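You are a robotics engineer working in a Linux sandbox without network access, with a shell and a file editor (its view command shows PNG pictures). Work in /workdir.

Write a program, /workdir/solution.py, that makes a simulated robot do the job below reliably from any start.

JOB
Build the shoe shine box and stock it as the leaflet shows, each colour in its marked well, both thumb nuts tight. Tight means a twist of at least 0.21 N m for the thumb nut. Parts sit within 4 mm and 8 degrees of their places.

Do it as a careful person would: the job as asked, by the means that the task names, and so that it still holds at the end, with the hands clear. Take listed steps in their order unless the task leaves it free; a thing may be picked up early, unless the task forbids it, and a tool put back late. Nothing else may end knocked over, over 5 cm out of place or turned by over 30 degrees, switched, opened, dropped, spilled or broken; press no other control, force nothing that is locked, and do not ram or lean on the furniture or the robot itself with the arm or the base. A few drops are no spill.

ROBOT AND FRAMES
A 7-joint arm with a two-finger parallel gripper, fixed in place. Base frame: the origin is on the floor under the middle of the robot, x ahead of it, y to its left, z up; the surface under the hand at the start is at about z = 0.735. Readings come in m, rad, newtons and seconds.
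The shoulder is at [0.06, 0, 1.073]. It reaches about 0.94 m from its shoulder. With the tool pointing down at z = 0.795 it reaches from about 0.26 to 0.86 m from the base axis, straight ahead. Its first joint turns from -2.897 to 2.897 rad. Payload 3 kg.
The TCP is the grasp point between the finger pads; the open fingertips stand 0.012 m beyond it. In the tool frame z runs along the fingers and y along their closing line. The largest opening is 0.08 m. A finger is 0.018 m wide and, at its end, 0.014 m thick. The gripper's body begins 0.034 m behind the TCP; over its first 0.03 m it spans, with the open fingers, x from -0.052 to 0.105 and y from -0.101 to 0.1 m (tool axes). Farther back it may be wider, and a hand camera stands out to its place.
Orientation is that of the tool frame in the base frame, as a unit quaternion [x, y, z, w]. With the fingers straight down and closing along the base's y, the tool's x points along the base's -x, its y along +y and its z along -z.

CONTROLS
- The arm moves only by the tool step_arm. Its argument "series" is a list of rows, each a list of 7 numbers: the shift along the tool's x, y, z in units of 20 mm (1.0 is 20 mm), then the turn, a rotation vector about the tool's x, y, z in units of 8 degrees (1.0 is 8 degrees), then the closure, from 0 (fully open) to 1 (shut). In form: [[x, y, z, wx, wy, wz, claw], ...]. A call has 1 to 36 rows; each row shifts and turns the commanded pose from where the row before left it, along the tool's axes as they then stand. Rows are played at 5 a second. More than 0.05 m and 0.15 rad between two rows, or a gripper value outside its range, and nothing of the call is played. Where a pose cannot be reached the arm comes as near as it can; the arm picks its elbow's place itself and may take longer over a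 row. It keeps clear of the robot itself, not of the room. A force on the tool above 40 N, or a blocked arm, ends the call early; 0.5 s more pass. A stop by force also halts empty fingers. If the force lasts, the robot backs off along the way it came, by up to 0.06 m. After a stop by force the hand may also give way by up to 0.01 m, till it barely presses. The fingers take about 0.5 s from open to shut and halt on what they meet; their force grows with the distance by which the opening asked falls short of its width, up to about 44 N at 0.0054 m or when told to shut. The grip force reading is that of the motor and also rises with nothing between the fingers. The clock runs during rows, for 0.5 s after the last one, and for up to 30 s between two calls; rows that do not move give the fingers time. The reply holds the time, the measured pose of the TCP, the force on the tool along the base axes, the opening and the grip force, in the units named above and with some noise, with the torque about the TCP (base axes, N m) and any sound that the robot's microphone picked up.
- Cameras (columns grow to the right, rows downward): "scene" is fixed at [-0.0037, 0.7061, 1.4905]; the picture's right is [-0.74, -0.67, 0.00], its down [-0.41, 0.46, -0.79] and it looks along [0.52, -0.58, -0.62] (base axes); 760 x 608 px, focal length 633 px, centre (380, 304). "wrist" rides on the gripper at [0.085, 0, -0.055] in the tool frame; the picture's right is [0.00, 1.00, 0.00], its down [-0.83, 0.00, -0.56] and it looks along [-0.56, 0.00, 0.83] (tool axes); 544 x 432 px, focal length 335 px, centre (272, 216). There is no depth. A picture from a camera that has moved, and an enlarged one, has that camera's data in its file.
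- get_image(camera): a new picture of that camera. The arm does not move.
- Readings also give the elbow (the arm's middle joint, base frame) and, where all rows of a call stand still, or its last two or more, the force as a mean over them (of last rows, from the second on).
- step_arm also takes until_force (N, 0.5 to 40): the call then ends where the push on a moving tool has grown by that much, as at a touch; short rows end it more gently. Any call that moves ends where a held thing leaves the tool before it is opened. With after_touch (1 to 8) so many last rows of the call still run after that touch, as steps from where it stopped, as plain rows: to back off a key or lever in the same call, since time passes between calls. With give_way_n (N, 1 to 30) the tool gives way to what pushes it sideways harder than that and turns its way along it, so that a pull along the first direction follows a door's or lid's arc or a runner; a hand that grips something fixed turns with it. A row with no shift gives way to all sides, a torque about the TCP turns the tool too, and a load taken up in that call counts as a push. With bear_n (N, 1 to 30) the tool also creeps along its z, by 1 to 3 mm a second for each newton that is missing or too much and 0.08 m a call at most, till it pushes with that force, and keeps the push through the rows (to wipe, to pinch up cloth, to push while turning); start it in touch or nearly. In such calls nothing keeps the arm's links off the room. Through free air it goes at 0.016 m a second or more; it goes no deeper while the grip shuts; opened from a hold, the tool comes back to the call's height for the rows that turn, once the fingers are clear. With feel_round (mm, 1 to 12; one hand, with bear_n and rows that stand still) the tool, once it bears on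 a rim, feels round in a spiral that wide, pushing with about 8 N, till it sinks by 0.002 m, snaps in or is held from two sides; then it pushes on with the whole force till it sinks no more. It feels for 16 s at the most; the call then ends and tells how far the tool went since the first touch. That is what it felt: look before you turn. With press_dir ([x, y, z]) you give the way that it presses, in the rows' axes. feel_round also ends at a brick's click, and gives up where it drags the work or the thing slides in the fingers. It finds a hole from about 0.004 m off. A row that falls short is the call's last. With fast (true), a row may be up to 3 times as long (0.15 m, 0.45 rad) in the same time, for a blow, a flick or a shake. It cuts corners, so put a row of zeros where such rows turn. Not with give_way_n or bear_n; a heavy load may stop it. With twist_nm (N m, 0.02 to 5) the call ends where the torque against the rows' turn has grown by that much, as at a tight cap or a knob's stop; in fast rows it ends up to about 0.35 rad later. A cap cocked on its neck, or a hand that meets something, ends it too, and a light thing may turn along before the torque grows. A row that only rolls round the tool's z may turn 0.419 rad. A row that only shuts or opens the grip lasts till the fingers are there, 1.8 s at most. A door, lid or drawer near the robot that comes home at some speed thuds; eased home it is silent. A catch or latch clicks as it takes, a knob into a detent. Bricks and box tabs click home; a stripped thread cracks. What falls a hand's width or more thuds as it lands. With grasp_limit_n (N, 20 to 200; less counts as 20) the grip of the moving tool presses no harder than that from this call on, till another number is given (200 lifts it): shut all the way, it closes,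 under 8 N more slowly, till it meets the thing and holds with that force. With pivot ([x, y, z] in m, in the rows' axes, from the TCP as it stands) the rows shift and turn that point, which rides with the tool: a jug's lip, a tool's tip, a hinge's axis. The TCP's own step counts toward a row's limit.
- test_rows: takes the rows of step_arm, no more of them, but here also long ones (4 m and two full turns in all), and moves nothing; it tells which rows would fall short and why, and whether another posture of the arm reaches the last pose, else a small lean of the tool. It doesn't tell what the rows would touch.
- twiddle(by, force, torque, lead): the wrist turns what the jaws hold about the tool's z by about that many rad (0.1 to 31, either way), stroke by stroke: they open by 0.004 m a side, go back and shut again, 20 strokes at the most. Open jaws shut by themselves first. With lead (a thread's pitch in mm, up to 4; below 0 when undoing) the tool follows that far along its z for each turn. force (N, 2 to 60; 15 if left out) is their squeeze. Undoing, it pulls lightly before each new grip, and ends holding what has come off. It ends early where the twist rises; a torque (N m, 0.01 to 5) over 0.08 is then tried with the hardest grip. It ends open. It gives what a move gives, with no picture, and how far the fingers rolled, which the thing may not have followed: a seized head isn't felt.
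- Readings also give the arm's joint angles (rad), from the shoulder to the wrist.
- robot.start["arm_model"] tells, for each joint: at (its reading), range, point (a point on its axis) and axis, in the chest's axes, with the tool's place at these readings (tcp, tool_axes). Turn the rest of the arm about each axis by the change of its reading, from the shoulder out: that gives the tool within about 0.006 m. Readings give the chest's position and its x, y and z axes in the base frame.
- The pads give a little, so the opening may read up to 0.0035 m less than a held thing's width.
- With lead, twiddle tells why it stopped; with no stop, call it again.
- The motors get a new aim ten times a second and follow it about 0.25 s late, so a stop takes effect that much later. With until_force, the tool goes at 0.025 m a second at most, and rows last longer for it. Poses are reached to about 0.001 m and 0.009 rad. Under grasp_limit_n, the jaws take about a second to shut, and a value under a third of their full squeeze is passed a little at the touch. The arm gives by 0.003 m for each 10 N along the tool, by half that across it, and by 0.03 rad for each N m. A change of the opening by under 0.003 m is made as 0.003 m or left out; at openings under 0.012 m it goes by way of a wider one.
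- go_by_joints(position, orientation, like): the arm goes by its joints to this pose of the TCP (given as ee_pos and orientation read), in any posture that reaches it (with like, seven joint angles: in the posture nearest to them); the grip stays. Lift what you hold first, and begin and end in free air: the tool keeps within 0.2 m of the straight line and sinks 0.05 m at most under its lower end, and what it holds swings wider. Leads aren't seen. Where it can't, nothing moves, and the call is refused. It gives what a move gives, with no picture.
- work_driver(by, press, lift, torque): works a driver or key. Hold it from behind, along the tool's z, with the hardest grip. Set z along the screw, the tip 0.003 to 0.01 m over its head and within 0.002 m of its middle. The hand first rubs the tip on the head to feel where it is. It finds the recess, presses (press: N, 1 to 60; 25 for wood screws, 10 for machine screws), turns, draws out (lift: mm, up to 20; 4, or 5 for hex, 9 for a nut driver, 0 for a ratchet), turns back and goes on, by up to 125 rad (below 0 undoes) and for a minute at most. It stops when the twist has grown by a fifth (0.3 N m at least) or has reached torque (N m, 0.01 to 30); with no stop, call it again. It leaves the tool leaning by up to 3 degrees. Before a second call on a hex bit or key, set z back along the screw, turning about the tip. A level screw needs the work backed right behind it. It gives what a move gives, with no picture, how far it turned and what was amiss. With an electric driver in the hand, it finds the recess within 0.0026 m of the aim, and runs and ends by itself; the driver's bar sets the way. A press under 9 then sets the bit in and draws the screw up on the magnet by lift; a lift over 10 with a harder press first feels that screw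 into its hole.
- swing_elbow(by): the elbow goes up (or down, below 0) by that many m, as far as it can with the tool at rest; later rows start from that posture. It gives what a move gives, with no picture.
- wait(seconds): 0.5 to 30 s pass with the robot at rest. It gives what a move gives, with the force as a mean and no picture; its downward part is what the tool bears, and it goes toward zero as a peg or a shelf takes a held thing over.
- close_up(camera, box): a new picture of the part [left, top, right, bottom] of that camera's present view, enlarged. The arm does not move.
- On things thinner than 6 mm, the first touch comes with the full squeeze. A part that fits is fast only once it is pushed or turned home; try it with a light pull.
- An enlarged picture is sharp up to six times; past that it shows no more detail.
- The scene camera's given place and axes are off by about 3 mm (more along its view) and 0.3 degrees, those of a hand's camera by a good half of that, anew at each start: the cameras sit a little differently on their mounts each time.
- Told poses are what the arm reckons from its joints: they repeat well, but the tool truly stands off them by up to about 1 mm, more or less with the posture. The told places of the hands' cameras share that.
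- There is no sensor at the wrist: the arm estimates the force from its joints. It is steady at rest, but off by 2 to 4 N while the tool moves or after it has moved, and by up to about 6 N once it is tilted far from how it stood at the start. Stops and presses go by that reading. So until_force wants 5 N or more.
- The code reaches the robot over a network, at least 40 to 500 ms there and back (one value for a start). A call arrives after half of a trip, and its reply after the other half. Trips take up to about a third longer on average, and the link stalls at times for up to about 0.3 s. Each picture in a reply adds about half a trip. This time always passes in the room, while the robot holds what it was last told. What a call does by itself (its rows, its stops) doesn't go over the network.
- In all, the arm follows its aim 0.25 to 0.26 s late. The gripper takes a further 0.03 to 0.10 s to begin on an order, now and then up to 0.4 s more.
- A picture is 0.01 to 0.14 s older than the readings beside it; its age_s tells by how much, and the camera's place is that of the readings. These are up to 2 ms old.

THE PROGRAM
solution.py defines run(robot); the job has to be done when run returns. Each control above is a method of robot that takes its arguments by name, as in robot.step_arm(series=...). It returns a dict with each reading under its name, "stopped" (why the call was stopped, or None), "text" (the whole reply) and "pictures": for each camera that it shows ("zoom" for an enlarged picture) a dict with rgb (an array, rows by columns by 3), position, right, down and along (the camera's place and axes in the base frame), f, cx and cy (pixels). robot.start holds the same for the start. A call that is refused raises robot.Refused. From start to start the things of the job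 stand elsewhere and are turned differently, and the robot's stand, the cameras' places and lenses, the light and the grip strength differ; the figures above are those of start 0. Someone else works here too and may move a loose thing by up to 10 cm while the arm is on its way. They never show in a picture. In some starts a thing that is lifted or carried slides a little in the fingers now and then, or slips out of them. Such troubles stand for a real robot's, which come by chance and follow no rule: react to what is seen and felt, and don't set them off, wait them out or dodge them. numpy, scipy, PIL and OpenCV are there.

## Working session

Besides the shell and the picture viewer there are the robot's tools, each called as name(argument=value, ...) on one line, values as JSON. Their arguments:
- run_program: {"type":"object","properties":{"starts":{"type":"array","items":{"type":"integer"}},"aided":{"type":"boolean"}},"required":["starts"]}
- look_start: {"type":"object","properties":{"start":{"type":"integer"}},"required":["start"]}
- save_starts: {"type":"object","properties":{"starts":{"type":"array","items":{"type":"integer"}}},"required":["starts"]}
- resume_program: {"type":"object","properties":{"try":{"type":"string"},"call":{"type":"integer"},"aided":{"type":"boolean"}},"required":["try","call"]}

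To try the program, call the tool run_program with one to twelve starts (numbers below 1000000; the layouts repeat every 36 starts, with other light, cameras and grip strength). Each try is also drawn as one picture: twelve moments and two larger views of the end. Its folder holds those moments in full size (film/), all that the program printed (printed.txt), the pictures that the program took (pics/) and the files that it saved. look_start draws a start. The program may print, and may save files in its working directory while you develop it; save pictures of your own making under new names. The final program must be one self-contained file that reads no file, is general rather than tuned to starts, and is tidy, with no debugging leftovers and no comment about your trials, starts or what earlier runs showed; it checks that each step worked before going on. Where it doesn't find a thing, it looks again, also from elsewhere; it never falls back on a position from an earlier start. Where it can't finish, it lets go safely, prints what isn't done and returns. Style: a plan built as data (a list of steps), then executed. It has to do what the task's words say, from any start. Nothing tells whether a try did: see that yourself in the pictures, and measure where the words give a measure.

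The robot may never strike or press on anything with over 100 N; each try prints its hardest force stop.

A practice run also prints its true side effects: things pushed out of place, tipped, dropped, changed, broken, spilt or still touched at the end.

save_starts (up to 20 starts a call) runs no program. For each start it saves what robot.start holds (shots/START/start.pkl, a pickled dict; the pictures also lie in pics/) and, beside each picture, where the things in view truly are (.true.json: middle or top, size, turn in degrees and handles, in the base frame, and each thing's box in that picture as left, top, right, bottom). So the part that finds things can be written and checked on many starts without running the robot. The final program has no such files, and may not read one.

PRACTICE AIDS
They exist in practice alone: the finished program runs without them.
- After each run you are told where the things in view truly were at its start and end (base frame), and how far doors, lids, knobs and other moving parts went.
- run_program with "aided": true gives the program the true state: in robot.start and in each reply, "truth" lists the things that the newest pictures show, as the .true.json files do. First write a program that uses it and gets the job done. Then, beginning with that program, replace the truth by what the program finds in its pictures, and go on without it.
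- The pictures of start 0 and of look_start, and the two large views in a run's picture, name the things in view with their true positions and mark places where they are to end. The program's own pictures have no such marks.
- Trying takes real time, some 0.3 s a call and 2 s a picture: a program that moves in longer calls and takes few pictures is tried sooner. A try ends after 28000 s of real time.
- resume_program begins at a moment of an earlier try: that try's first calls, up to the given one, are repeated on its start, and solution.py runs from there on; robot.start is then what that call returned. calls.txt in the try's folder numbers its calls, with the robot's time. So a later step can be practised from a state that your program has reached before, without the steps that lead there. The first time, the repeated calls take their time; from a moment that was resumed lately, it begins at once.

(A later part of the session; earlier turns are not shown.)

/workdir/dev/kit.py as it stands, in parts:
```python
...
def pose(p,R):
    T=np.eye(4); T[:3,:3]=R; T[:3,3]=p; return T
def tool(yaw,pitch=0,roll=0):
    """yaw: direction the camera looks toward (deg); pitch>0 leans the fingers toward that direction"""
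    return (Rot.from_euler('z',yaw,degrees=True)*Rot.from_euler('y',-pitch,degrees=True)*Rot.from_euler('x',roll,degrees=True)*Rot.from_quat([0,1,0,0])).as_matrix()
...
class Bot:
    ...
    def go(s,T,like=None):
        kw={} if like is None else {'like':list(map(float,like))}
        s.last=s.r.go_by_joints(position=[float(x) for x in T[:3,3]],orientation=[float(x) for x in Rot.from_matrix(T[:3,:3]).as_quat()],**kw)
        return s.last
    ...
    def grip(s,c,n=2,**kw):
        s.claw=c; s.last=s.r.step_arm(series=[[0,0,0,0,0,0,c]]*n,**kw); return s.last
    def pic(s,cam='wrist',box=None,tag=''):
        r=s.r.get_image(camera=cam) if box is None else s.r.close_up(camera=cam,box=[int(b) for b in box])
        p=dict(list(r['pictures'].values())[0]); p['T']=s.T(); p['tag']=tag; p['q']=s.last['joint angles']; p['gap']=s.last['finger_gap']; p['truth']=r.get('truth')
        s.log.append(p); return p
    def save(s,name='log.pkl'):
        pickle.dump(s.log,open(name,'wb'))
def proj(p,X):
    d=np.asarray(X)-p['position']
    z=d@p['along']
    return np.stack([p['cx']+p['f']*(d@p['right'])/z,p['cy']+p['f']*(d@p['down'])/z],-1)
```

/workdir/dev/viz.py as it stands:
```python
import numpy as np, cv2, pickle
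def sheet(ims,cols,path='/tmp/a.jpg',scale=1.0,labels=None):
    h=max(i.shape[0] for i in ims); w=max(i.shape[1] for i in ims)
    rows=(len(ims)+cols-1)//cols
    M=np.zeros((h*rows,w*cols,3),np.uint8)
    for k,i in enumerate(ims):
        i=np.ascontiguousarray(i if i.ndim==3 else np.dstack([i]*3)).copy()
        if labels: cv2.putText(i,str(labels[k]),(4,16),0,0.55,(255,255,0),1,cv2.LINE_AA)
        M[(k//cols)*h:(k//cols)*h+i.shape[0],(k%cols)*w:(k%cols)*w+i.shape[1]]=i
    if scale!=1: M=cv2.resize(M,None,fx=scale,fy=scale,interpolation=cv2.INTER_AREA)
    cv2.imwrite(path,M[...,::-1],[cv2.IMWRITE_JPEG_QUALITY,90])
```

View /tmp/a.jpg

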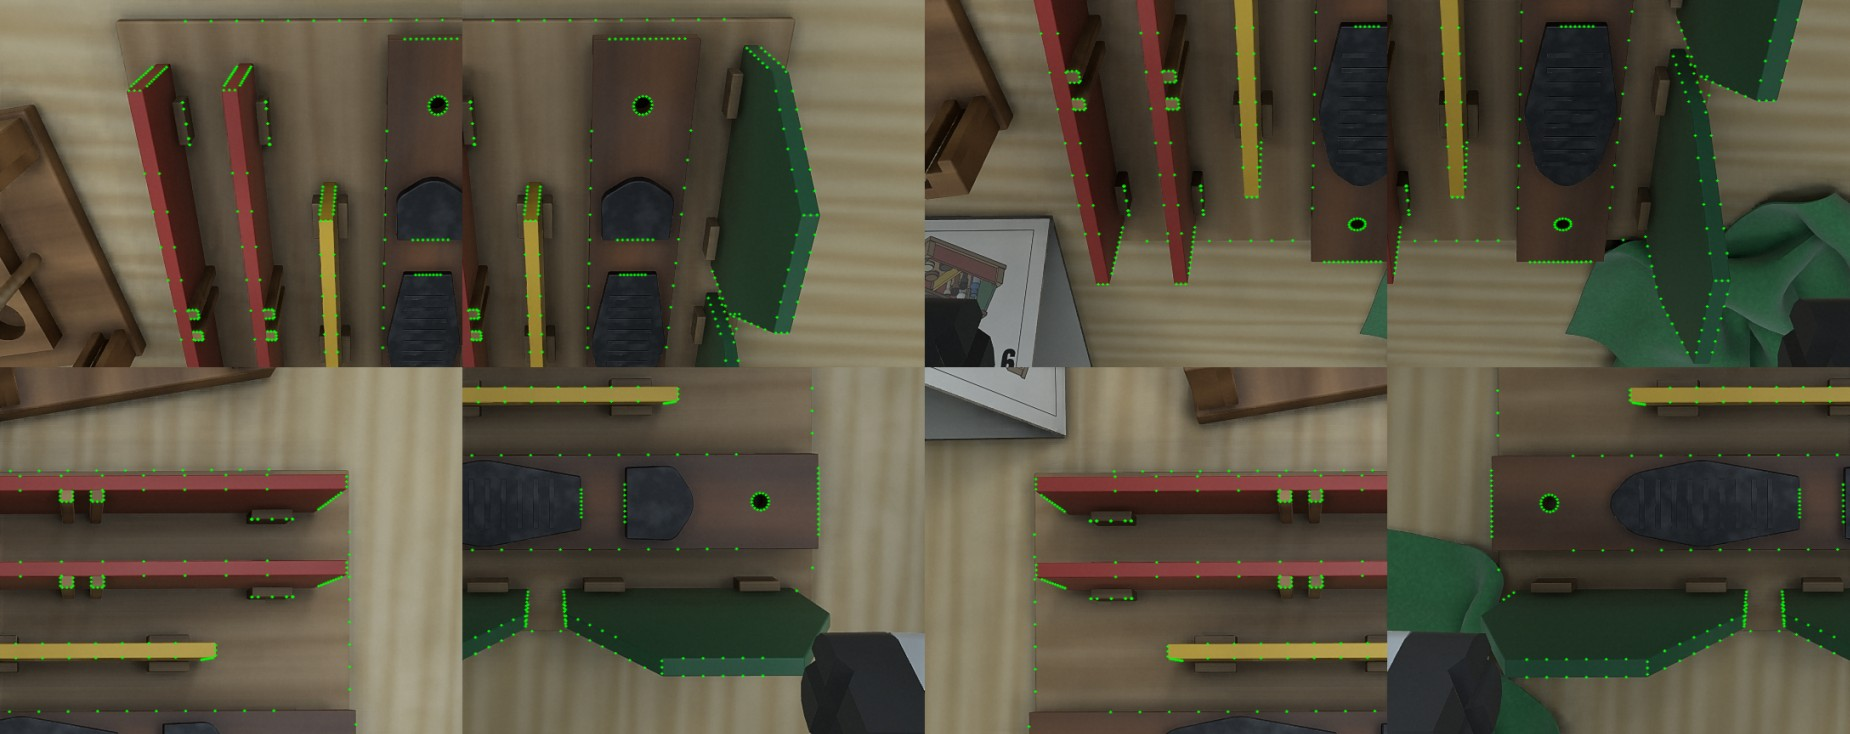

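```bash
cd /workdir/dev; cat > e3.py <<'EOF'
def run(robot):
    b=Bot(robot)
    sc=robot.start['pictures']['scene']
    P=np.array([0.38,0.30,1.10]); 
    l=P+[0,0,0.06]-sc['position']; l/=np.linalg.norm(l)
    z=np.array([0,0,-1.])-l*(-l[2]); z/=np.linalg.norm(z); s=np.cross(z,l)
    def shot(tag,c,h):
        T=b.T(); uv=proj(sc,T[:3,3]+T[:3,:3]@c); b.pic('scene',box=[uv[0]-h*1.25,uv[1]-h,uv[0]+h*1.25,uv[1]+h],tag=tag)
    for x,y in ((l,s),(-s,l),(s,-l),(-l,-s)):
        R=np.stack([x,np.cross(z,x),z],1)
        try: b.go(pose(P,R),like=robot.start['joint angles'])
        except robot.Refused as e: print(e); continue
        b.last=robot.wait(seconds=1)
        shot('hand',[0,0,-.06],100); shot('arm',[0,0,-.15],220)
    b.go(pose([0.5,0.1,1.05],tool(10)),like=robot.start['joint angles'])
    b.last=robot.wait(seconds=1)
    for c in (0,0.5,0.8,1):
        r=b.grip(c,3); print(c,r['finger_gap'],r['grip_force'],r['time_s'])
        b.pic(tag='fingers'); b.pic(box=[136,216,408,432],tag='fz')
    b.grip(0,3)
    def cam():
        p=b.pic(tag='m'); return pose(p['position'],np.stack([p['right'],p['down'],p['along']],1))
    A=cam()
    def rep(s):
        C=cam(); R=C[:3,:3]@A[:3,:3].T
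        print(s,'tcp',np.round((np.array(b.last['ee_pos'])-[0.5,0.1,1.05])*1000,1),'rot mrad',np.round(Rot.from_matrix(R).as_rotvec()*1000,1),b.last['ft_force'],b.last['joint angles'],b.last['time_s'])
    rep('start')
    for row in ([0.025,0,0,0,0,0],[0.025,0,0,0,0,0],[0,0.015,0,0,0,0],[0,-0.015,0,0,0,0],[0,0,0,0,0,.003/.1396],[0,0,0,0,0,.003/.1396],[0,0,0,0,0,-.006/.1396],[0,0,0,0,.004/.1396,0],[0,0,0,.004/.1396,0,0],[0,0,0,0,0,0],[0,0,2,0,0,0],[0,0,-2,0,0,0],[0,0,0,0,0,1],[0,0,0,0,0,-1]):
        b.last=robot.step_arm(series=[row+[0]]); rep(row)
        b.last=robot.wait(seconds=1); rep('   wait')
    b.save()
EOF
cat kit.py e3.py > ../solution.py
```

```text
(no output)
```

run_program(starts=[0])

```text
start 0: the program crashed; ended at 5 s after 4 calls; force stops 0; side effects: none; picture: runs/008_start0/film.png
truly, at the start (base frame, m): shine box base middle [0.553, 0.07, 0.818], turned -81.0 degrees; green end panel middle [0.473, 0.499, 0.805], turned 0.0 degrees; red side panel middle [0.553, 0.342, 0.769], turned 0.0 degrees; green end panel middle [0.631, 0.5, 0.805], turned 0.0 degrees; red side panel middle [0.553, 0.297, 0.769], turned 0.0 degrees; yellow divider middle [0.552, 0.382, 0.769], turned 0.0 degrees; foot rest middle [0.552, 0.442, 0.762], turned 0.0 degrees; black polish tin middle [0.481, -0.368, 0.753], turned 7.0 degrees; black dauber middle [0.359, -0.284, 0.787], turned 125.0 degrees; brown polish tin middle [0.438, -0.172, 0.753], turned -136.0 degrees; brown dauber middle [0.622, -0.374, 0.787], turned -113.0 degrees; cream polish tin middle [0.588, -0.143, 0.753], turned -94.0 degrees; cream dauber middle [0.683, -0.379, 0.779], turned 68.0 degrees; blue bottle middle [0.616, -0.269, 0.789], turned -69.0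 degrees; white bottle middle [0.372, -0.155, 0.789], turned -127.0 degrees; thumb nut middle [0.681, -0.296, 0.744], turned 151.0 degrees
truly, at the end (base frame, m): shine box base middle [0.553, 0.07, 0.818], turned -81.0 degrees; green end panel middle [0.473, 0.499, 0.805], turned 0.0 degrees; red side panel middle [0.553, 0.342, 0.769], turned 0.0 degrees; green end panel middle [0.631, 0.5, 0.805], turned 0.0 degrees; red side panel middle [0.553, 0.297, 0.769], turned 0.0 degrees; yellow divider middle [0.552, 0.382, 0.769], turned 0.0 degrees; foot rest middle [0.552, 0.442, 0.762], turned 0.0 degrees; black polish tin middle [0.481, -0.368, 0.753], turned 7.0 degrees; black dauber middle [0.359, -0.284, 0.787], turned 125.0 degrees; brown polish tin middle [0.438, -0.172, 0.753], turned -136.0 degrees; brown dauber middle [0.622, -0.374, 0.787], turned -113.0 degrees; cream polish tin middle [0.588, -0.143, 0.753], turned -94.0 degrees; cream dauber middle [0.683, -0.379, 0.779], turned 68.0 degrees; blue bottle middle [0.616, -0.269, 0.789], turned -69.0 degrees; white bottle middle [0.372, -0.155, 0.789], turned -127.0 degrees; thumb nut middle [0.681, -0.296, 0.744], turned 151.0 degrees
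Traceback (most recent call last):
  File "solution.py", line 60, in run
    shot('hand',[0,0,-.06],100); shot('arm',[0,0,-.15],220)
                                 ~~~~^^^^^^^^^^^^^^^^^^^^^^
  File "solution.py", line 54, in shot
    T=b.T(); uv=proj(sc,T[:3,3]+T[:3,:3]@c); b.pic('scene',box=[uv[0]-h*1.25,uv[1]-h,uv[0]+h*1.25,uv[1]+h],tag=tag)
                                             ~~~~~^^^^^^^^^^^^^^^^^^^^^^^^^^^^^^^^^^^^^^^^^^^^^^^^^^^^^^^^^^^^^^^^^
  File "solution.py", line 38, in pic
    r=s.r.get_image(camera=cam) if box is None else s.r.close_up(camera=cam,box=[int(b) for b in box])
                                                    ~~~~~~~~~~~~^^^^^^^^^^^^^^^^^^^^^^^^^^^^^^^^^^^^^^
Refused: -96 is not a number from 0 to 608
```

```bash
cd /workdir/dev; cat ../runs/008_start0/printed.txt | cut -c1-200; python3 - <<'EOF'
from meas import *
L=pickle.load(open('../runs/008_start0/log.pkl','rb'))
ims=[]
for p in [p for p in L if p['tag']=='hand'][:3]:
    T=p['T']; c=T[:3,:3].T@(p['position']-T[:3,3]); ax=0 if abs(c[1])>abs(c[0]) else 1
    res=0.0004
    a,z=np.meshgrid(np.arange(-.13,.13,res),np.arange(-.17,.03,res))
    X=np.zeros(a.shape+(3,)); X[...,ax]=a; X[...,2]=z
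    m=(proj(p,X@T[:3,:3].T+T[:3,3])-.5).astype(np.float32)
    im=cv2.remap(p['rgb'],m[...,0],m[...,1],cv2.INTER_LINEAR); im=np.clip(im*1.4,0,255).astype(np.uint8)
    for k in range(-12,13,2):
        x=int((k*.01+.13)/res); im[:,x]=im[:,x]*0.6+np.array([0,100,0]); cv2.putText(im,str(k*10),(x,495),0,.4,(255,255,0))
    for k in range(-16,3,2):
        y=int((k*.01+.17)/res); im[y]=im[y]*0.6+np.array([0,100,0]); cv2.putText(im,str(k*10),(0,y),0,.4,(255,255,0))
    ims.append(im); print(c)
sheet(ims,3)
EOF
```

```text
Traceback (most recent call last):
  File "solution.py", line 60, in run
    shot('hand',[0,0,-.06],100); shot('arm',[0,0,-.15],220)
                                 ~~~~^^^^^^^^^^^^^^^^^^^^^^
  File "solution.py", line 54, in shot
    T=b.T(); uv=proj(sc,T[:3,3]+T[:3,:3]@c); b.pic('scene',box=[uv[0]-h*1.25,uv[1]-h,uv[0]+h*1.25,uv[1]+h],tag=tag)
                                             ~~~~~^^^^^^^^^^^^^^^^^^^^^^^^^^^^^^^^^^^^^^^^^^^^^^^^^^^^^^^^^^^^^^^^^
  File "solution.py", line 38, in pic
    r=s.r.get_image(camera=cam) if box is None else s.r.close_up(camera=cam,box=[int(b) for b in box])
                                                    ~~~~~~~~~~~~^^^^^^^^^^^^^^^^^^^^^^^^^^^^^^^^^^^^^^
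Refused: -96 is not a number from 0 to 608Traceback (most recent call last):
  File "<stdin>", line 2, in <module>
FileNotFoundError: [Errno 2] No such file or directory: '../runs/008_start0/log.pkl'
```

View /tmp/a.jpg

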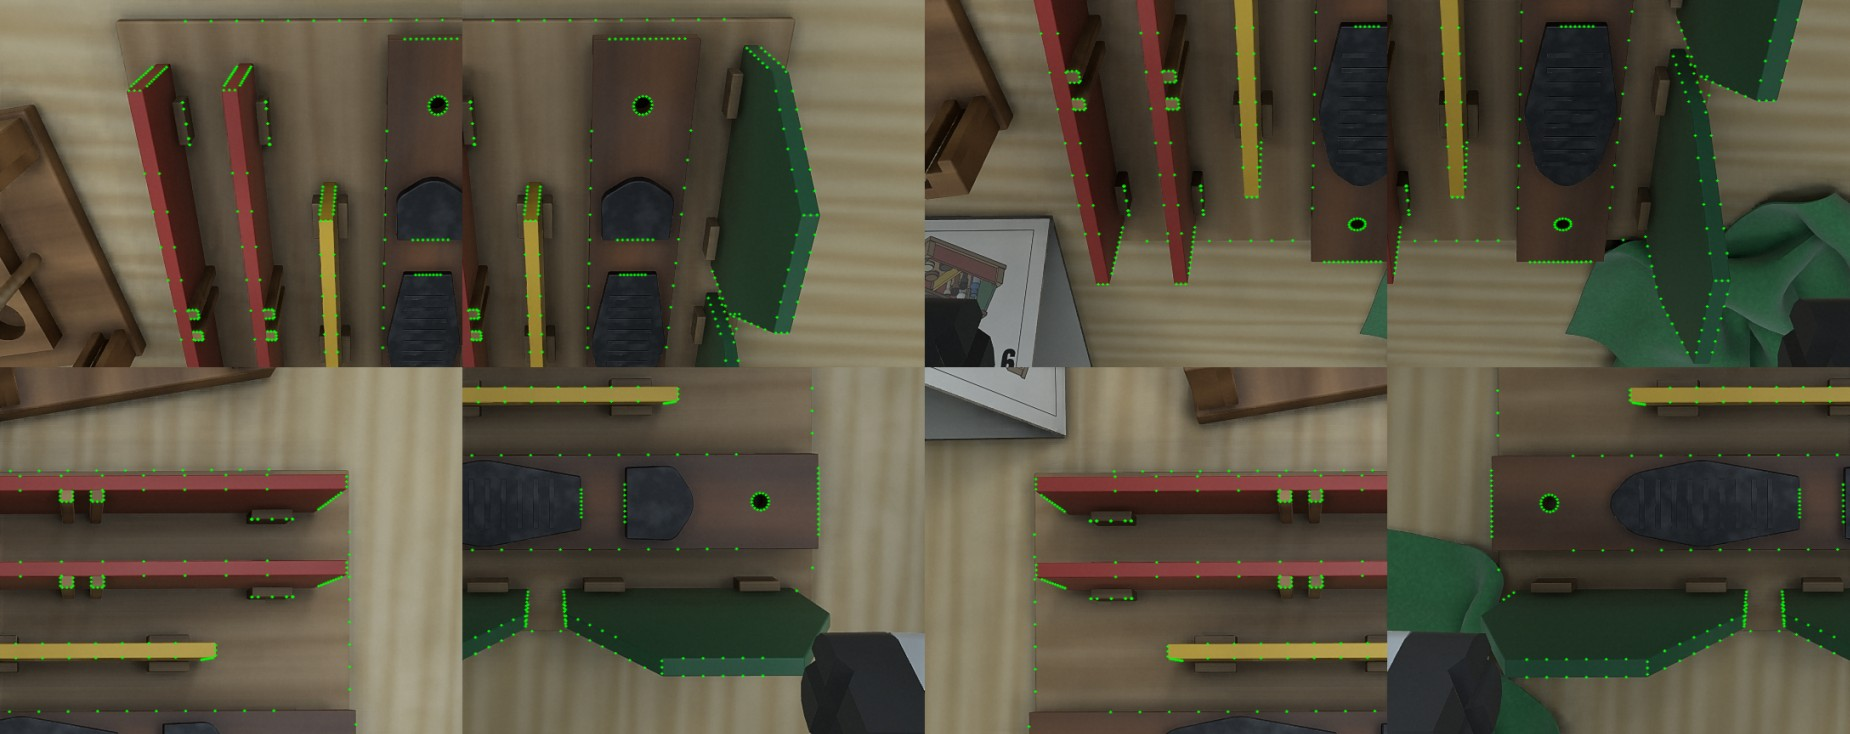

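```bash
cd /workdir/dev; sed -i 's/box=\[int(b) for b in box\]/box=[int(np.clip(b,0,m)) for b,m in zip(box,(760,608,760,608) if cam=="scene" else (544,432,544,432))]/' kit.py; sed -i 's/P=np.array(\[0.38,0.30,1.10\])/P=np.array([0.36,0.30,1.04])/' e3.py; cat kit.py e3.py > ../solution.py; cat > hand.py <<'EOF'
from meas import *
import sys
L=pickle.load(open(sys.argv[1],'rb'))
ims=[]
for p in [p for p in L if p['tag']=='hand'][:3]:
    T=p['T']; c=T[:3,:3].T@(p['position']-T[:3,3]); ax=0 if abs(c[1])>abs(c[0]) else 1
    res=0.0004
    a,z=np.meshgrid(np.arange(-.13,.13,res),np.arange(-.17,.03,res))
    X=np.zeros(a.shape+(3,)); X[...,ax]=a; X[...,2]=z
    m=(proj(p,X@T[:3,:3].T+T[:3,3])-.5).astype(np.float32)
    im=cv2.remap(p['rgb'],m[...,0],m[...,1],cv2.INTER_LINEAR); im=np.clip(im*1.4,0,255).astype(np.uint8)
    for k in range(-12,13,2):
        x=int((k*.01+.13)/res); im[:,x]=im[:,x]*0.6+np.array([0,100,0]); cv2.putText(im,str(k*10),(x,495),0,.4,(255,255,0))
    for k in range(-16,3,2):
        y=int((k*.01+.17)/res); im[y]=im[y]*0.6+np.array([0,100,0]); cv2.putText(im,str(k*10),(0,y),0,.4,(255,255,0))
    ims.append(im); print(c)
sheet(ims,3)
EOF
```

```text
(no output)
```

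run_program(starts=[0])

```text
start 0: the program ran to its end; ended at 83 s after 89 calls; force stops 0; side effects: none; picture: runs/009_start0/film.png
truly, at the start (base frame, m): shine box base middle [0.553, 0.07, 0.818], turned -81.0 degrees; green end panel middle [0.473, 0.499, 0.805], turned 0.0 degrees; red side panel middle [0.553, 0.342, 0.769], turned 0.0 degrees; green end panel middle [0.631, 0.5, 0.805], turned 0.0 degrees; red side panel middle [0.553, 0.297, 0.769], turned 0.0 degrees; yellow divider middle [0.552, 0.382, 0.769], turned 0.0 degrees; foot rest middle [0.552, 0.442, 0.762], turned 0.0 degrees; black polish tin middle [0.481, -0.368, 0.753], turned 7.0 degrees; black dauber middle [0.359, -0.284, 0.787], turned 125.0 degrees; brown polish tin middle [0.438, -0.172, 0.753], turned -136.0 degrees; brown dauber middle [0.622, -0.374, 0.787], turned -113.0 degrees; cream polish tin middle [0.588, -0.143, 0.753], turned -94.0 degrees; cream dauber middle [0.683, -0.379, 0.779], turned 68.0 degrees; blue bottle middle [0.616, -0.269, 0.789], turned -69.0 degrees; white bottle middle [0.372, -0.155, 0.789], turned -127.0 degrees; thumb nut middle [0.681, -0.296, 0.744], turned 151.0 degrees
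truly, at the end (base frame, m): shine box base middle [0.553, 0.07, 0.818], turned -81.0 degrees; green end panel middle [0.473, 0.499, 0.805], turned 0.0 degrees; red side panel middle [0.553, 0.342, 0.769], turned 0.0 degrees; green end panel middle [0.631, 0.5, 0.805], turned 0.0 degrees; red side panel middle [0.553, 0.297, 0.769], turned 0.0 degrees; yellow divider middle [0.552, 0.382, 0.769], turned 0.0 degrees; foot rest middle [0.552, 0.442, 0.762], turned 0.0 degrees; black polish tin middle [0.481, -0.368, 0.753], turned 7.0 degrees; black dauber middle [0.359, -0.284, 0.787], turned 125.0 degrees; brown polish tin middle [0.438, -0.172, 0.753], turned -136.0 degrees; brown dauber middle [0.622, -0.374, 0.787], turned -113.0 degrees; cream polish tin middle [0.588, -0.143, 0.753], turned -94.0 degrees; cream dauber middle [0.683, -0.379, 0.779], turned 68.0 degrees; blue bottle middle [0.616, -0.269, 0.789], turned -69.0 degrees; white bottle middle [0.372, -0.155, 0.789], turned -127.0 degrees; thumb nut middle [0.681, -0.296, 0.744], turned 151.0 degrees
0.02148997134670487] tcp [-0.8  0.5  0.4] rot mrad [-0.2 -0.1  0.1] [1.4, 0.0, 2.5] [-0.07, -0.278, 0.284, 2.417, 0.089, 0.995, -0.019] 55.6
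   wait tcp [-0.8  0.5  0.4] rot mrad [-0.2 -0.1  0. ] [1.4, 0.0, 2.5] [-0.07, -0.278, 0.284, 2.417, 0.089, 0.995, -0.019] 57.6
[0, 0, 0, 0, 0, -0.04297994269340974] tcp [-0.8  0.5  0.4] rot mrad [-0.2 -0.1  0.1] [1.5, 0.0, 2.6] [-0.07, -0.278, 0.284, 2.417, 0.089, 0.995, -0.019] 58.7
   wait tcp [-0.8  0.5  0.4] rot mrad [-0.2 -0.1  0. ] [1.5, 0.0, 2.5] [-0.07, -0.278, 0.284, 2.417, 0.089, 0.995, -0.019] 60.6
[0, 0, 0, 0, 0.02865329512893983, 0] tcp [-0.8  0.5  0.4] rot mrad [-0.2 -0.1  0.1] [1.5, 0.0, 2.6] [-0.07, -0.278, 0.284, 2.417, 0.089, 0.995, -0.019] 61.8
   wait tcp [-0.8  0.5  0.4] rot mrad [-0.2 -0.1  0.1] [1.4, 0.0, 2.5] [-0.07, -0.278, 0.284, 2.417, 0.089, 0.995, -0.019] 63.7
[0, 0, 0, 0.02865329512893983, 0, 0] tcp [-0.8  0.5  0.4] rot mrad [-0.2 -0.1  0. ] [1.5, 0.0, 2.5] [-0.07, -0.278, 0.284, 2.417, 0.089, 0.995, -0.019] 64.9
   wait tcp [-0.8  0.5  0.4] rot mrad [-0.2 -0.1  0. ] [1.5, -0.1, 2.5] [-0.07, -0.278, 0.284, 2.417, 0.089, 0.995, -0.019] 66.8
[0, 0, 0, 0, 0, 0] tcp [-0.8  0.5  0.4] rot mrad [-0.2 -0.1  0.1] [1.4, -0.1, 2.5] [-0.07, -0.278, 0.284, 2.417, 0.089, 0.995, -0.019] 67.9
   wait tcp [-0.8  0.5  0.4] rot mrad [-0.2 -0.1  0.1] [1.4, -0.1, 2.5] [-0.07, -0.278, 0.284, 2.417, 0.089, 0.995, -0.019] 69.9
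[0, 0, 2, 0, 0, 0] tcp [ -1.4  -0.1 -40. ] rot mrad [ 0.1  0.5 -0.4] [2.0, 0.5, 3.0] [-0.072, -0.22, 0.291, 2.475, 0.079, 0.881, -0.01] 71.0
   wait tcp [ -1.4  -0.1 -40. ] rot mrad [ 0.  -0.1 -0.3] [2.2, 0.4, 2.8] [-0.072, -0.222, 0.291, 2.477, 0.079, 0.881, -0.01] 73.0
[0, 0, -2, 0, 0, 0] tcp [-1.8 -0.1  0. ] rot mrad [ 0.1 -1.3  0.3] [2.8, 0.6, -0.4] [-0.066, -0.279, 0.279, 2.421, 0.089, 0.991, -0.019] 74.1
   wait tcp [-1.5 -0.2  0.2] rot mrad [ 0.1 -0.2  0. ] [2.4, 0.3, -0.6] [-0.066, -0.278, 0.279, 2.419, 0.087, 0.993, -0.019] 76.0
[0, 0, 0, 0, 0, 1] tcp [-1.4 -0.4  0.1] rot mrad [-3.000e-01  1.000e-01 -1.385e+02] [2.1, 0.5, 1.3] [-0.082, -0.279, 0.295, 2.419, 0.093, 0.995, 0.113] 77.2
   wait tcp [-1.4 -0.4  0.1] rot mrad [  -0.4    0.2 -137.6] [2.1, 0.5, 1.3] [-0.082, -0.279, 0.295, 2.419, 0.093, 0.995, 0.113] 79.1
[0, 0, 0, 0, 0, -1] tcp [-1.5 -0.2  0.2] rot mrad [ 0.1 -0.4  4.2] [2.7, 1.7, 2.6] [-0.063, -0.278, 0.278, 2.419, 0.087, 0.993, -0.024] 80.2
   wait tcp [-1.4 -0.5  0.3] rot mrad [ 0.  -0.5  2.8] [2.8, 1.6, 2.6] [-0.065, -0.278, 0.278, 2.419, 0.087, 0.993, -0.021] 82.2
```

```bash
cd /workdir/dev; cat ../runs/009_start0/printed.txt | cut -c1-170; python3 hand.py ../runs/009_start0/log.pkl
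```

```text
0 0.08 0.1 30.6
0.5 0.04 0.1 32.6
0.8 0.0161 0.0 34.6
1 0.0 34.4 36.6
start tcp [-0.2 -0.3  0.5] rot mrad [-0. -0. -0.] [0.9, 0.3, 2.3] [-0.072, -0.276, 0.284, 2.416, 0.089, 0.995, -0.019] 38.8
[0.025, 0, 0, 0, 0, 0] tcp [-0.2 -0.3  0.5] rot mrad [-0.  0. -0.] [0.9, 0.3, 2.3] [-0.072, -0.276, 0.284, 2.416, 0.089, 0.995, -0.019] 40.2
   wait tcp [-0.2 -0.3  0.5] rot mrad [-0. -0. -0.] [0.9, 0.3, 2.3] [-0.072, -0.276, 0.284, 2.416, 0.089, 0.995, -0.019] 42.2
[0.025, 0, 0, 0, 0, 0] tcp [-0.2 -0.3  0.5] rot mrad [ 0.  0. -0.] [0.9, 0.4, 2.3] [-0.072, -0.276, 0.284, 2.416, 0.089, 0.995, -0.019] 43.3
   wait tcp [-0.2 -0.3  0.5] rot mrad [-0. -0. -0.] [0.9, 0.4, 2.2] [-0.072, -0.276, 0.284, 2.416, 0.089, 0.995, -0.019] 45.2
[0, 0.015, 0, 0, 0, 0] tcp [-0.8  0.5  0.4] rot mrad [-0.3 -0.1  0.2] [1.4, 0.0, 2.4] [-0.07, -0.278, 0.284, 2.417, 0.089, 0.995, -0.019] 46.4
   wait tcp [-0.8  0.5  0.4] rot mrad [-0.2 -0.1  0.1] [1.3, 0.0, 2.5] [-0.07, -0.278, 0.284, 2.417, 0.089, 0.995, -0.019] 48.3
[0, -0.015, 0, 0, 0, 0] tcp [-0.8  0.5  0.4] rot mrad [-0.2 -0.1  0. ] [1.3, 0.1, 2.5] [-0.07, -0.278, 0.284, 2.417, 0.089, 0.995, -0.019] 49.5
   wait tcp [-0.8  0.5  0.4] rot mrad [-0.2 -0.1  0.1] [1.3, 0.1, 2.5] [-0.07, -0.278, 0.284, 2.417, 0.089, 0.995, -0.019] 51.4
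[0, 0, 0, 0, 0, 0.02148997134670487] tcp [-0.8  0.5  0.4] rot mrad [-0.2 -0.1  0.1] [1.4, 0.1, 2.6] [-0.07, -0.278, 0.284, 2.417, 0.089, 0.995, -0.019] 52.5
   wait tcp [-0.8  0.5  0.4] rot mrad [-0.2 -0.1  0. ] [1.3, 0.0, 2.6] [-0.07, -0.278, 0.284, 2.417, 0.089, 0.995, -0.019] 54.5
[0, 0, 0, 0, 0, 0.02148997134670487] tcp [-0.8  0.5  0.4] rot mrad [-0.2 -0.1  0.1] [1.4, 0.0, 2.5] [-0.07, -0.278, 0.284, 2.417, 0.089, 0.995, -0.019] 55.6
   wait tcp [-0.8  0.5  0.4] rot mrad [-0.2 -0.1  0. ] [1.4, 0.0, 2.5] [-0.07, -0.278, 0.284, 2.417, 0.089, 0.995, -0.019] 57.6
[0, 0, 0, 0, 0, -0.04297994269340974] tcp [-0.8  0.5  0.4] rot mrad [-0.2 -0.1  0.1] [1.5, 0.0, 2.6] [-0.07, -0.278, 0.284, 2.417, 0.089, 0.995, -0.019] 58.7
   wait tcp [-0.8  0.5  0.4] rot mrad [-0.2 -0.1  0. ] [1.5, 0.0, 2.5] [-0.07, -0.278, 0.284, 2.417, 0.089, 0.995, -0.019] 60.6
[0, 0, 0, 0, 0.02865329512893983, 0] tcp [-0.8  0.5  0.4] rot mrad [-0.2 -0.1  0.1] [1.5, 0.0, 2.6] [-0.07, -0.278, 0.284, 2.417, 0.089, 0.995, -0.019] 61.8
   wait tcp [-0.8  0.5  0.4] rot mrad [-0.2 -0.1  0.1] [1.4, 0.0, 2.5] [-0.07, -0.278, 0.284, 2.417, 0.089, 0.995, -0.019] 63.7
[0, 0, 0, 0.02865329512893983, 0, 0] tcp [-0.8  0.5  0.4] rot mrad [-0.2 -0.1  0. ] [1.5, 0.0, 2.5] [-0.07, -0.278, 0.284, 2.417, 0.089, 0.995, -0.019] 64.9
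   wait tcp [-0.8  0.5  0.4] rot mrad [-0.2 -0.1  0. ] [1.5, -0.1, 2.5] [-0.07, -0.278, 0.284, 2.417, 0.089, 0.995, -0.019] 66.8
[0, 0, 0, 0, 0, 0] tcp [-0.8  0.5  0.4] rot mrad [-0.2 -0.1  0.1] [1.4, -0.1, 2.5] [-0.07, -0.278, 0.284, 2.417, 0.089, 0.995, -0.019] 67.9
   wait tcp [-0.8  0.5  0.4] rot mrad [-0.2 -0.1  0.1] [1.4, -0.1, 2.5] [-0.07, -0.278, 0.284, 2.417, 0.089, 0.995, -0.019] 69.9
[0, 0, 2, 0, 0, 0] tcp [ -1.4  -0.1 -40. ] rot mrad [ 0.1  0.5 -0.4] [2.0, 0.5, 3.0] [-0.072, -0.22, 0.291, 2.475, 0.079, 0.881, -0.01] 71.0
   wait tcp [ -1.4  -0.1 -40. ] rot mrad [ 0.  -0.1 -0.3] [2.2, 0.4, 2.8] [-0.072, -0.222, 0.291, 2.477, 0.079, 0.881, -0.01] 73.0
[0, 0, -2, 0, 0, 0] tcp [-1.8 -0.1  0. ] rot mrad [ 0.1 -1.3  0.3] [2.8, 0.6, -0.4] [-0.066, -0.279, 0.279, 2.421, 0.089, 0.991, -0.019] 74.1
   wait tcp [-1.5 -0.2  0.2] rot mrad [ 0.1 -0.2  0. ] [2.4, 0.3, -0.6] [-0.066, -0.278, 0.279, 2.419, 0.087, 0.993, -0.019] 76.0
[0, 0, 0, 0, 0, 1] tcp [-1.4 -0.4  0.1] rot mrad [-3.000e-01  1.000e-01 -1.385e+02] [2.1, 0.5, 1.3] [-0.082, -0.279, 0.295, 2.419, 0.093, 0.995, 0.113] 77.2
   wait tcp [-1.4 -0.4  0.1] rot mrad [  -0.4    0.2 -137.6] [2.1, 0.5, 1.3] [-0.082, -0.279, 0.295, 2.419, 0.093, 0.995, 0.113] 79.1
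[0, 0, 0, 0, 0, -1] tcp [-1.5 -0.2  0.2] rot mrad [ 0.1 -0.4  4.2] [2.7, 1.7, 2.6] [-0.063, -0.278, 0.278, 2.419, 0.087, 0.993, -0.024] 80.2
   wait tcp [-1.4 -0.5  0.3] rot mrad [ 0.  -0.5  2.8] [2.8, 1.6, 2.6] [-0.065, -0.278, 0.278, 2.419, 0.087, 0.993, -0.021] 82.2
[-7.05406417e-01  9.97737826e-05 -4.81692463e-02]
[ 6.61091959e-04 -7.05284197e-01 -4.82616182e-02]
[ 6.63351567e-04  7.05490920e-01 -4.90957472e-02]
```

View /tmp/a.jpg

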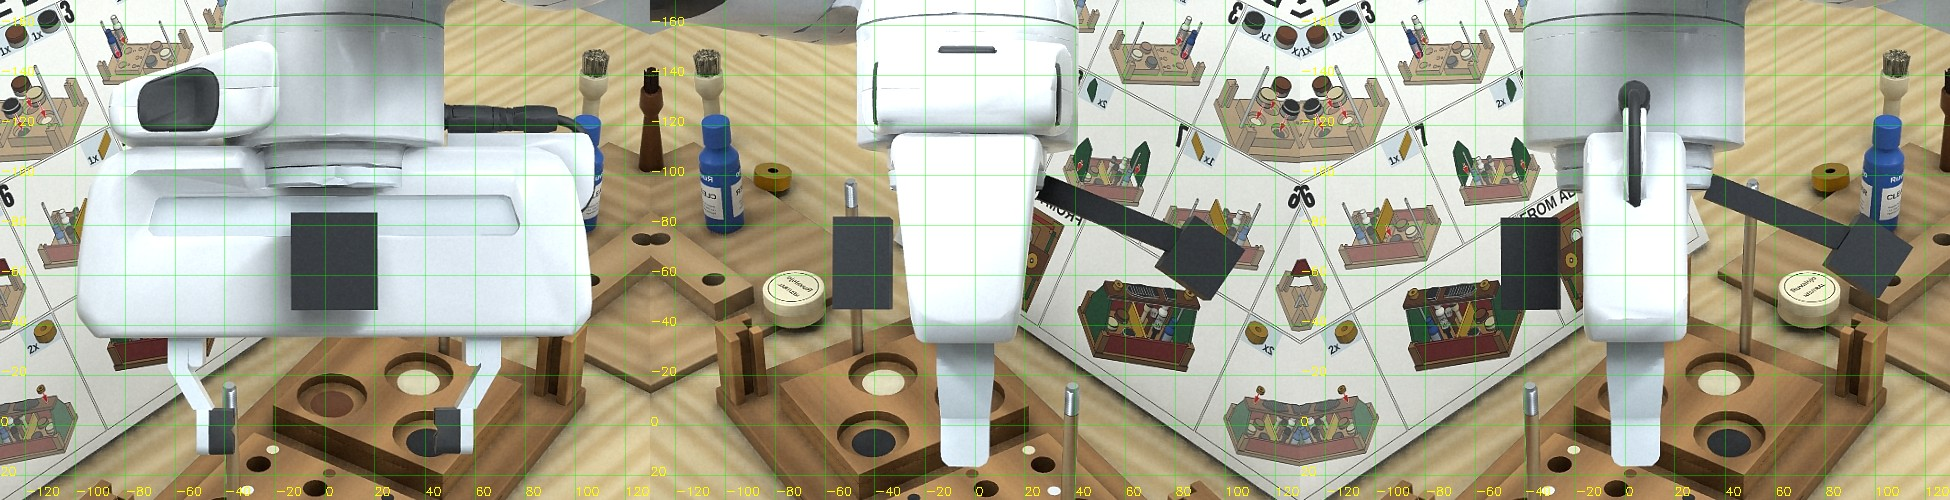

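```bash
cd /workdir/dev; python3 - <<'EOF'
import json,pickle,numpy as np,cv2
from viz import *
from kit import *
ims=[]
allp=[]
for i in range(36):
    T=json.load(open(f'../shots/{i}/pics/000_scene.true.json'))['things']
    b=[x for x in T if x['name']=='shine box base'][0]; f=[x for x in T if x['name']=='foot rest'][0]
    a=np.radians(b['yaw']); R=np.array([[np.cos(a),np.sin(a)],[-np.sin(a),np.cos(a)]])
    for x in T:
        allp.append((x['name'],*(R@(np.array(x['centre'][:2])-b['centre'][:2])),x['centre'][2]-.735,x['tilt'],i))
    allp.append(('shoulder',*(R@(np.array([0.06,0])-b['centre'][:2])),0,0,i))
    s=pickle.load(open(f'../shots/{i}/start.pkl','rb')); p=s['pictures']['scene']
    a=np.radians(f['yaw']); 
    u,v=np.meshgrid(np.arange(-0.85,0.95,0.005),np.arange(0.62,-0.62,-0.005))
    c=np.array(b['centre'])
    X=np.stack([c[0]+u*np.sin(a)+v*np.cos(a),c[1]-u*np.cos(a)+v*np.sin(a),0*u+.735],-1)
    m=(proj(p,X)-.5).astype(np.float32); im=cv2.remap(p['rgb'],m[...,0],m[...,1],cv2.INTER_LINEAR)
    d=-c[:2]; uv=((d@[np.sin(a),-np.cos(a)]+.85)/.005,(0.62-d@[np.cos(a),np.sin(a)])/.005); cv2.circle(im,(int(uv[0]),int(uv[1])),5,(255,0,0),-1)
    ims.append(im)
sheet(ims[18:36],5,labels=range(18,36))
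for n in ('tin','dauber','bottle','nut','red','green','shoulder'):
    A=np.array([p[1:4] for p in allp if n in p[0]]); print(n,A.min(0).round(3),A.max(0).round(3))
print([(p[0],p[5],p[4],round(p[3],3)) for p in allp if p[4]>25 and p[4]<88])
print(sorted({round(p[3],3) for p in allp if p[4]==0 and ('tin' in p[0] or 'dauber' in p[0] or 'bottle' in p[0] or 'nut' in p[0])}))
EOF
```

```text
tin [ 0.163 -0.241  0.01 ] [0.481 0.222 0.018]
dauber [ 0.17  -0.247  0.011] [0.506 0.251 0.052]
bottle [ 0.159 -0.214  0.015] [0.504 0.217 0.054]
nut [ 0.188 -0.203  0.008] [0.47  0.218 0.016]
red [-0.305 -0.067  0.007] [-0.174  0.079  0.034]
green [-0.466 -0.164  0.07 ] [-0.402  0.187  0.07 ]
shoulder [-0.176 -0.679  0.   ] [ 0.178 -0.47   0.   ]
[('cream dauber', 1, 85, 0.011), ('blue bottle', 12, 70, 0.029), ('brown dauber', 13, 87, 0.011), ('blue bottle', 14, 74, 0.027), ('cream dauber', 21, 85, 0.011), ('blue bottle', 21, 86, 0.025), ('black dauber', 24, 85, 0.011), ('white bottle', 25, 78, 0.024), ('brown dauber', 26, 79, 0.023), ('white bottle', 29, 56, 0.037), ('thumb nut', 30, 32, 0.011), ('black dauber', 33, 85, 0.011), ('blue bottle', 33, 83, 0.028)]
[0.008, 0.01, 0.016, 0.018, 0.044, 0.046, 0.052, 0.054]
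```

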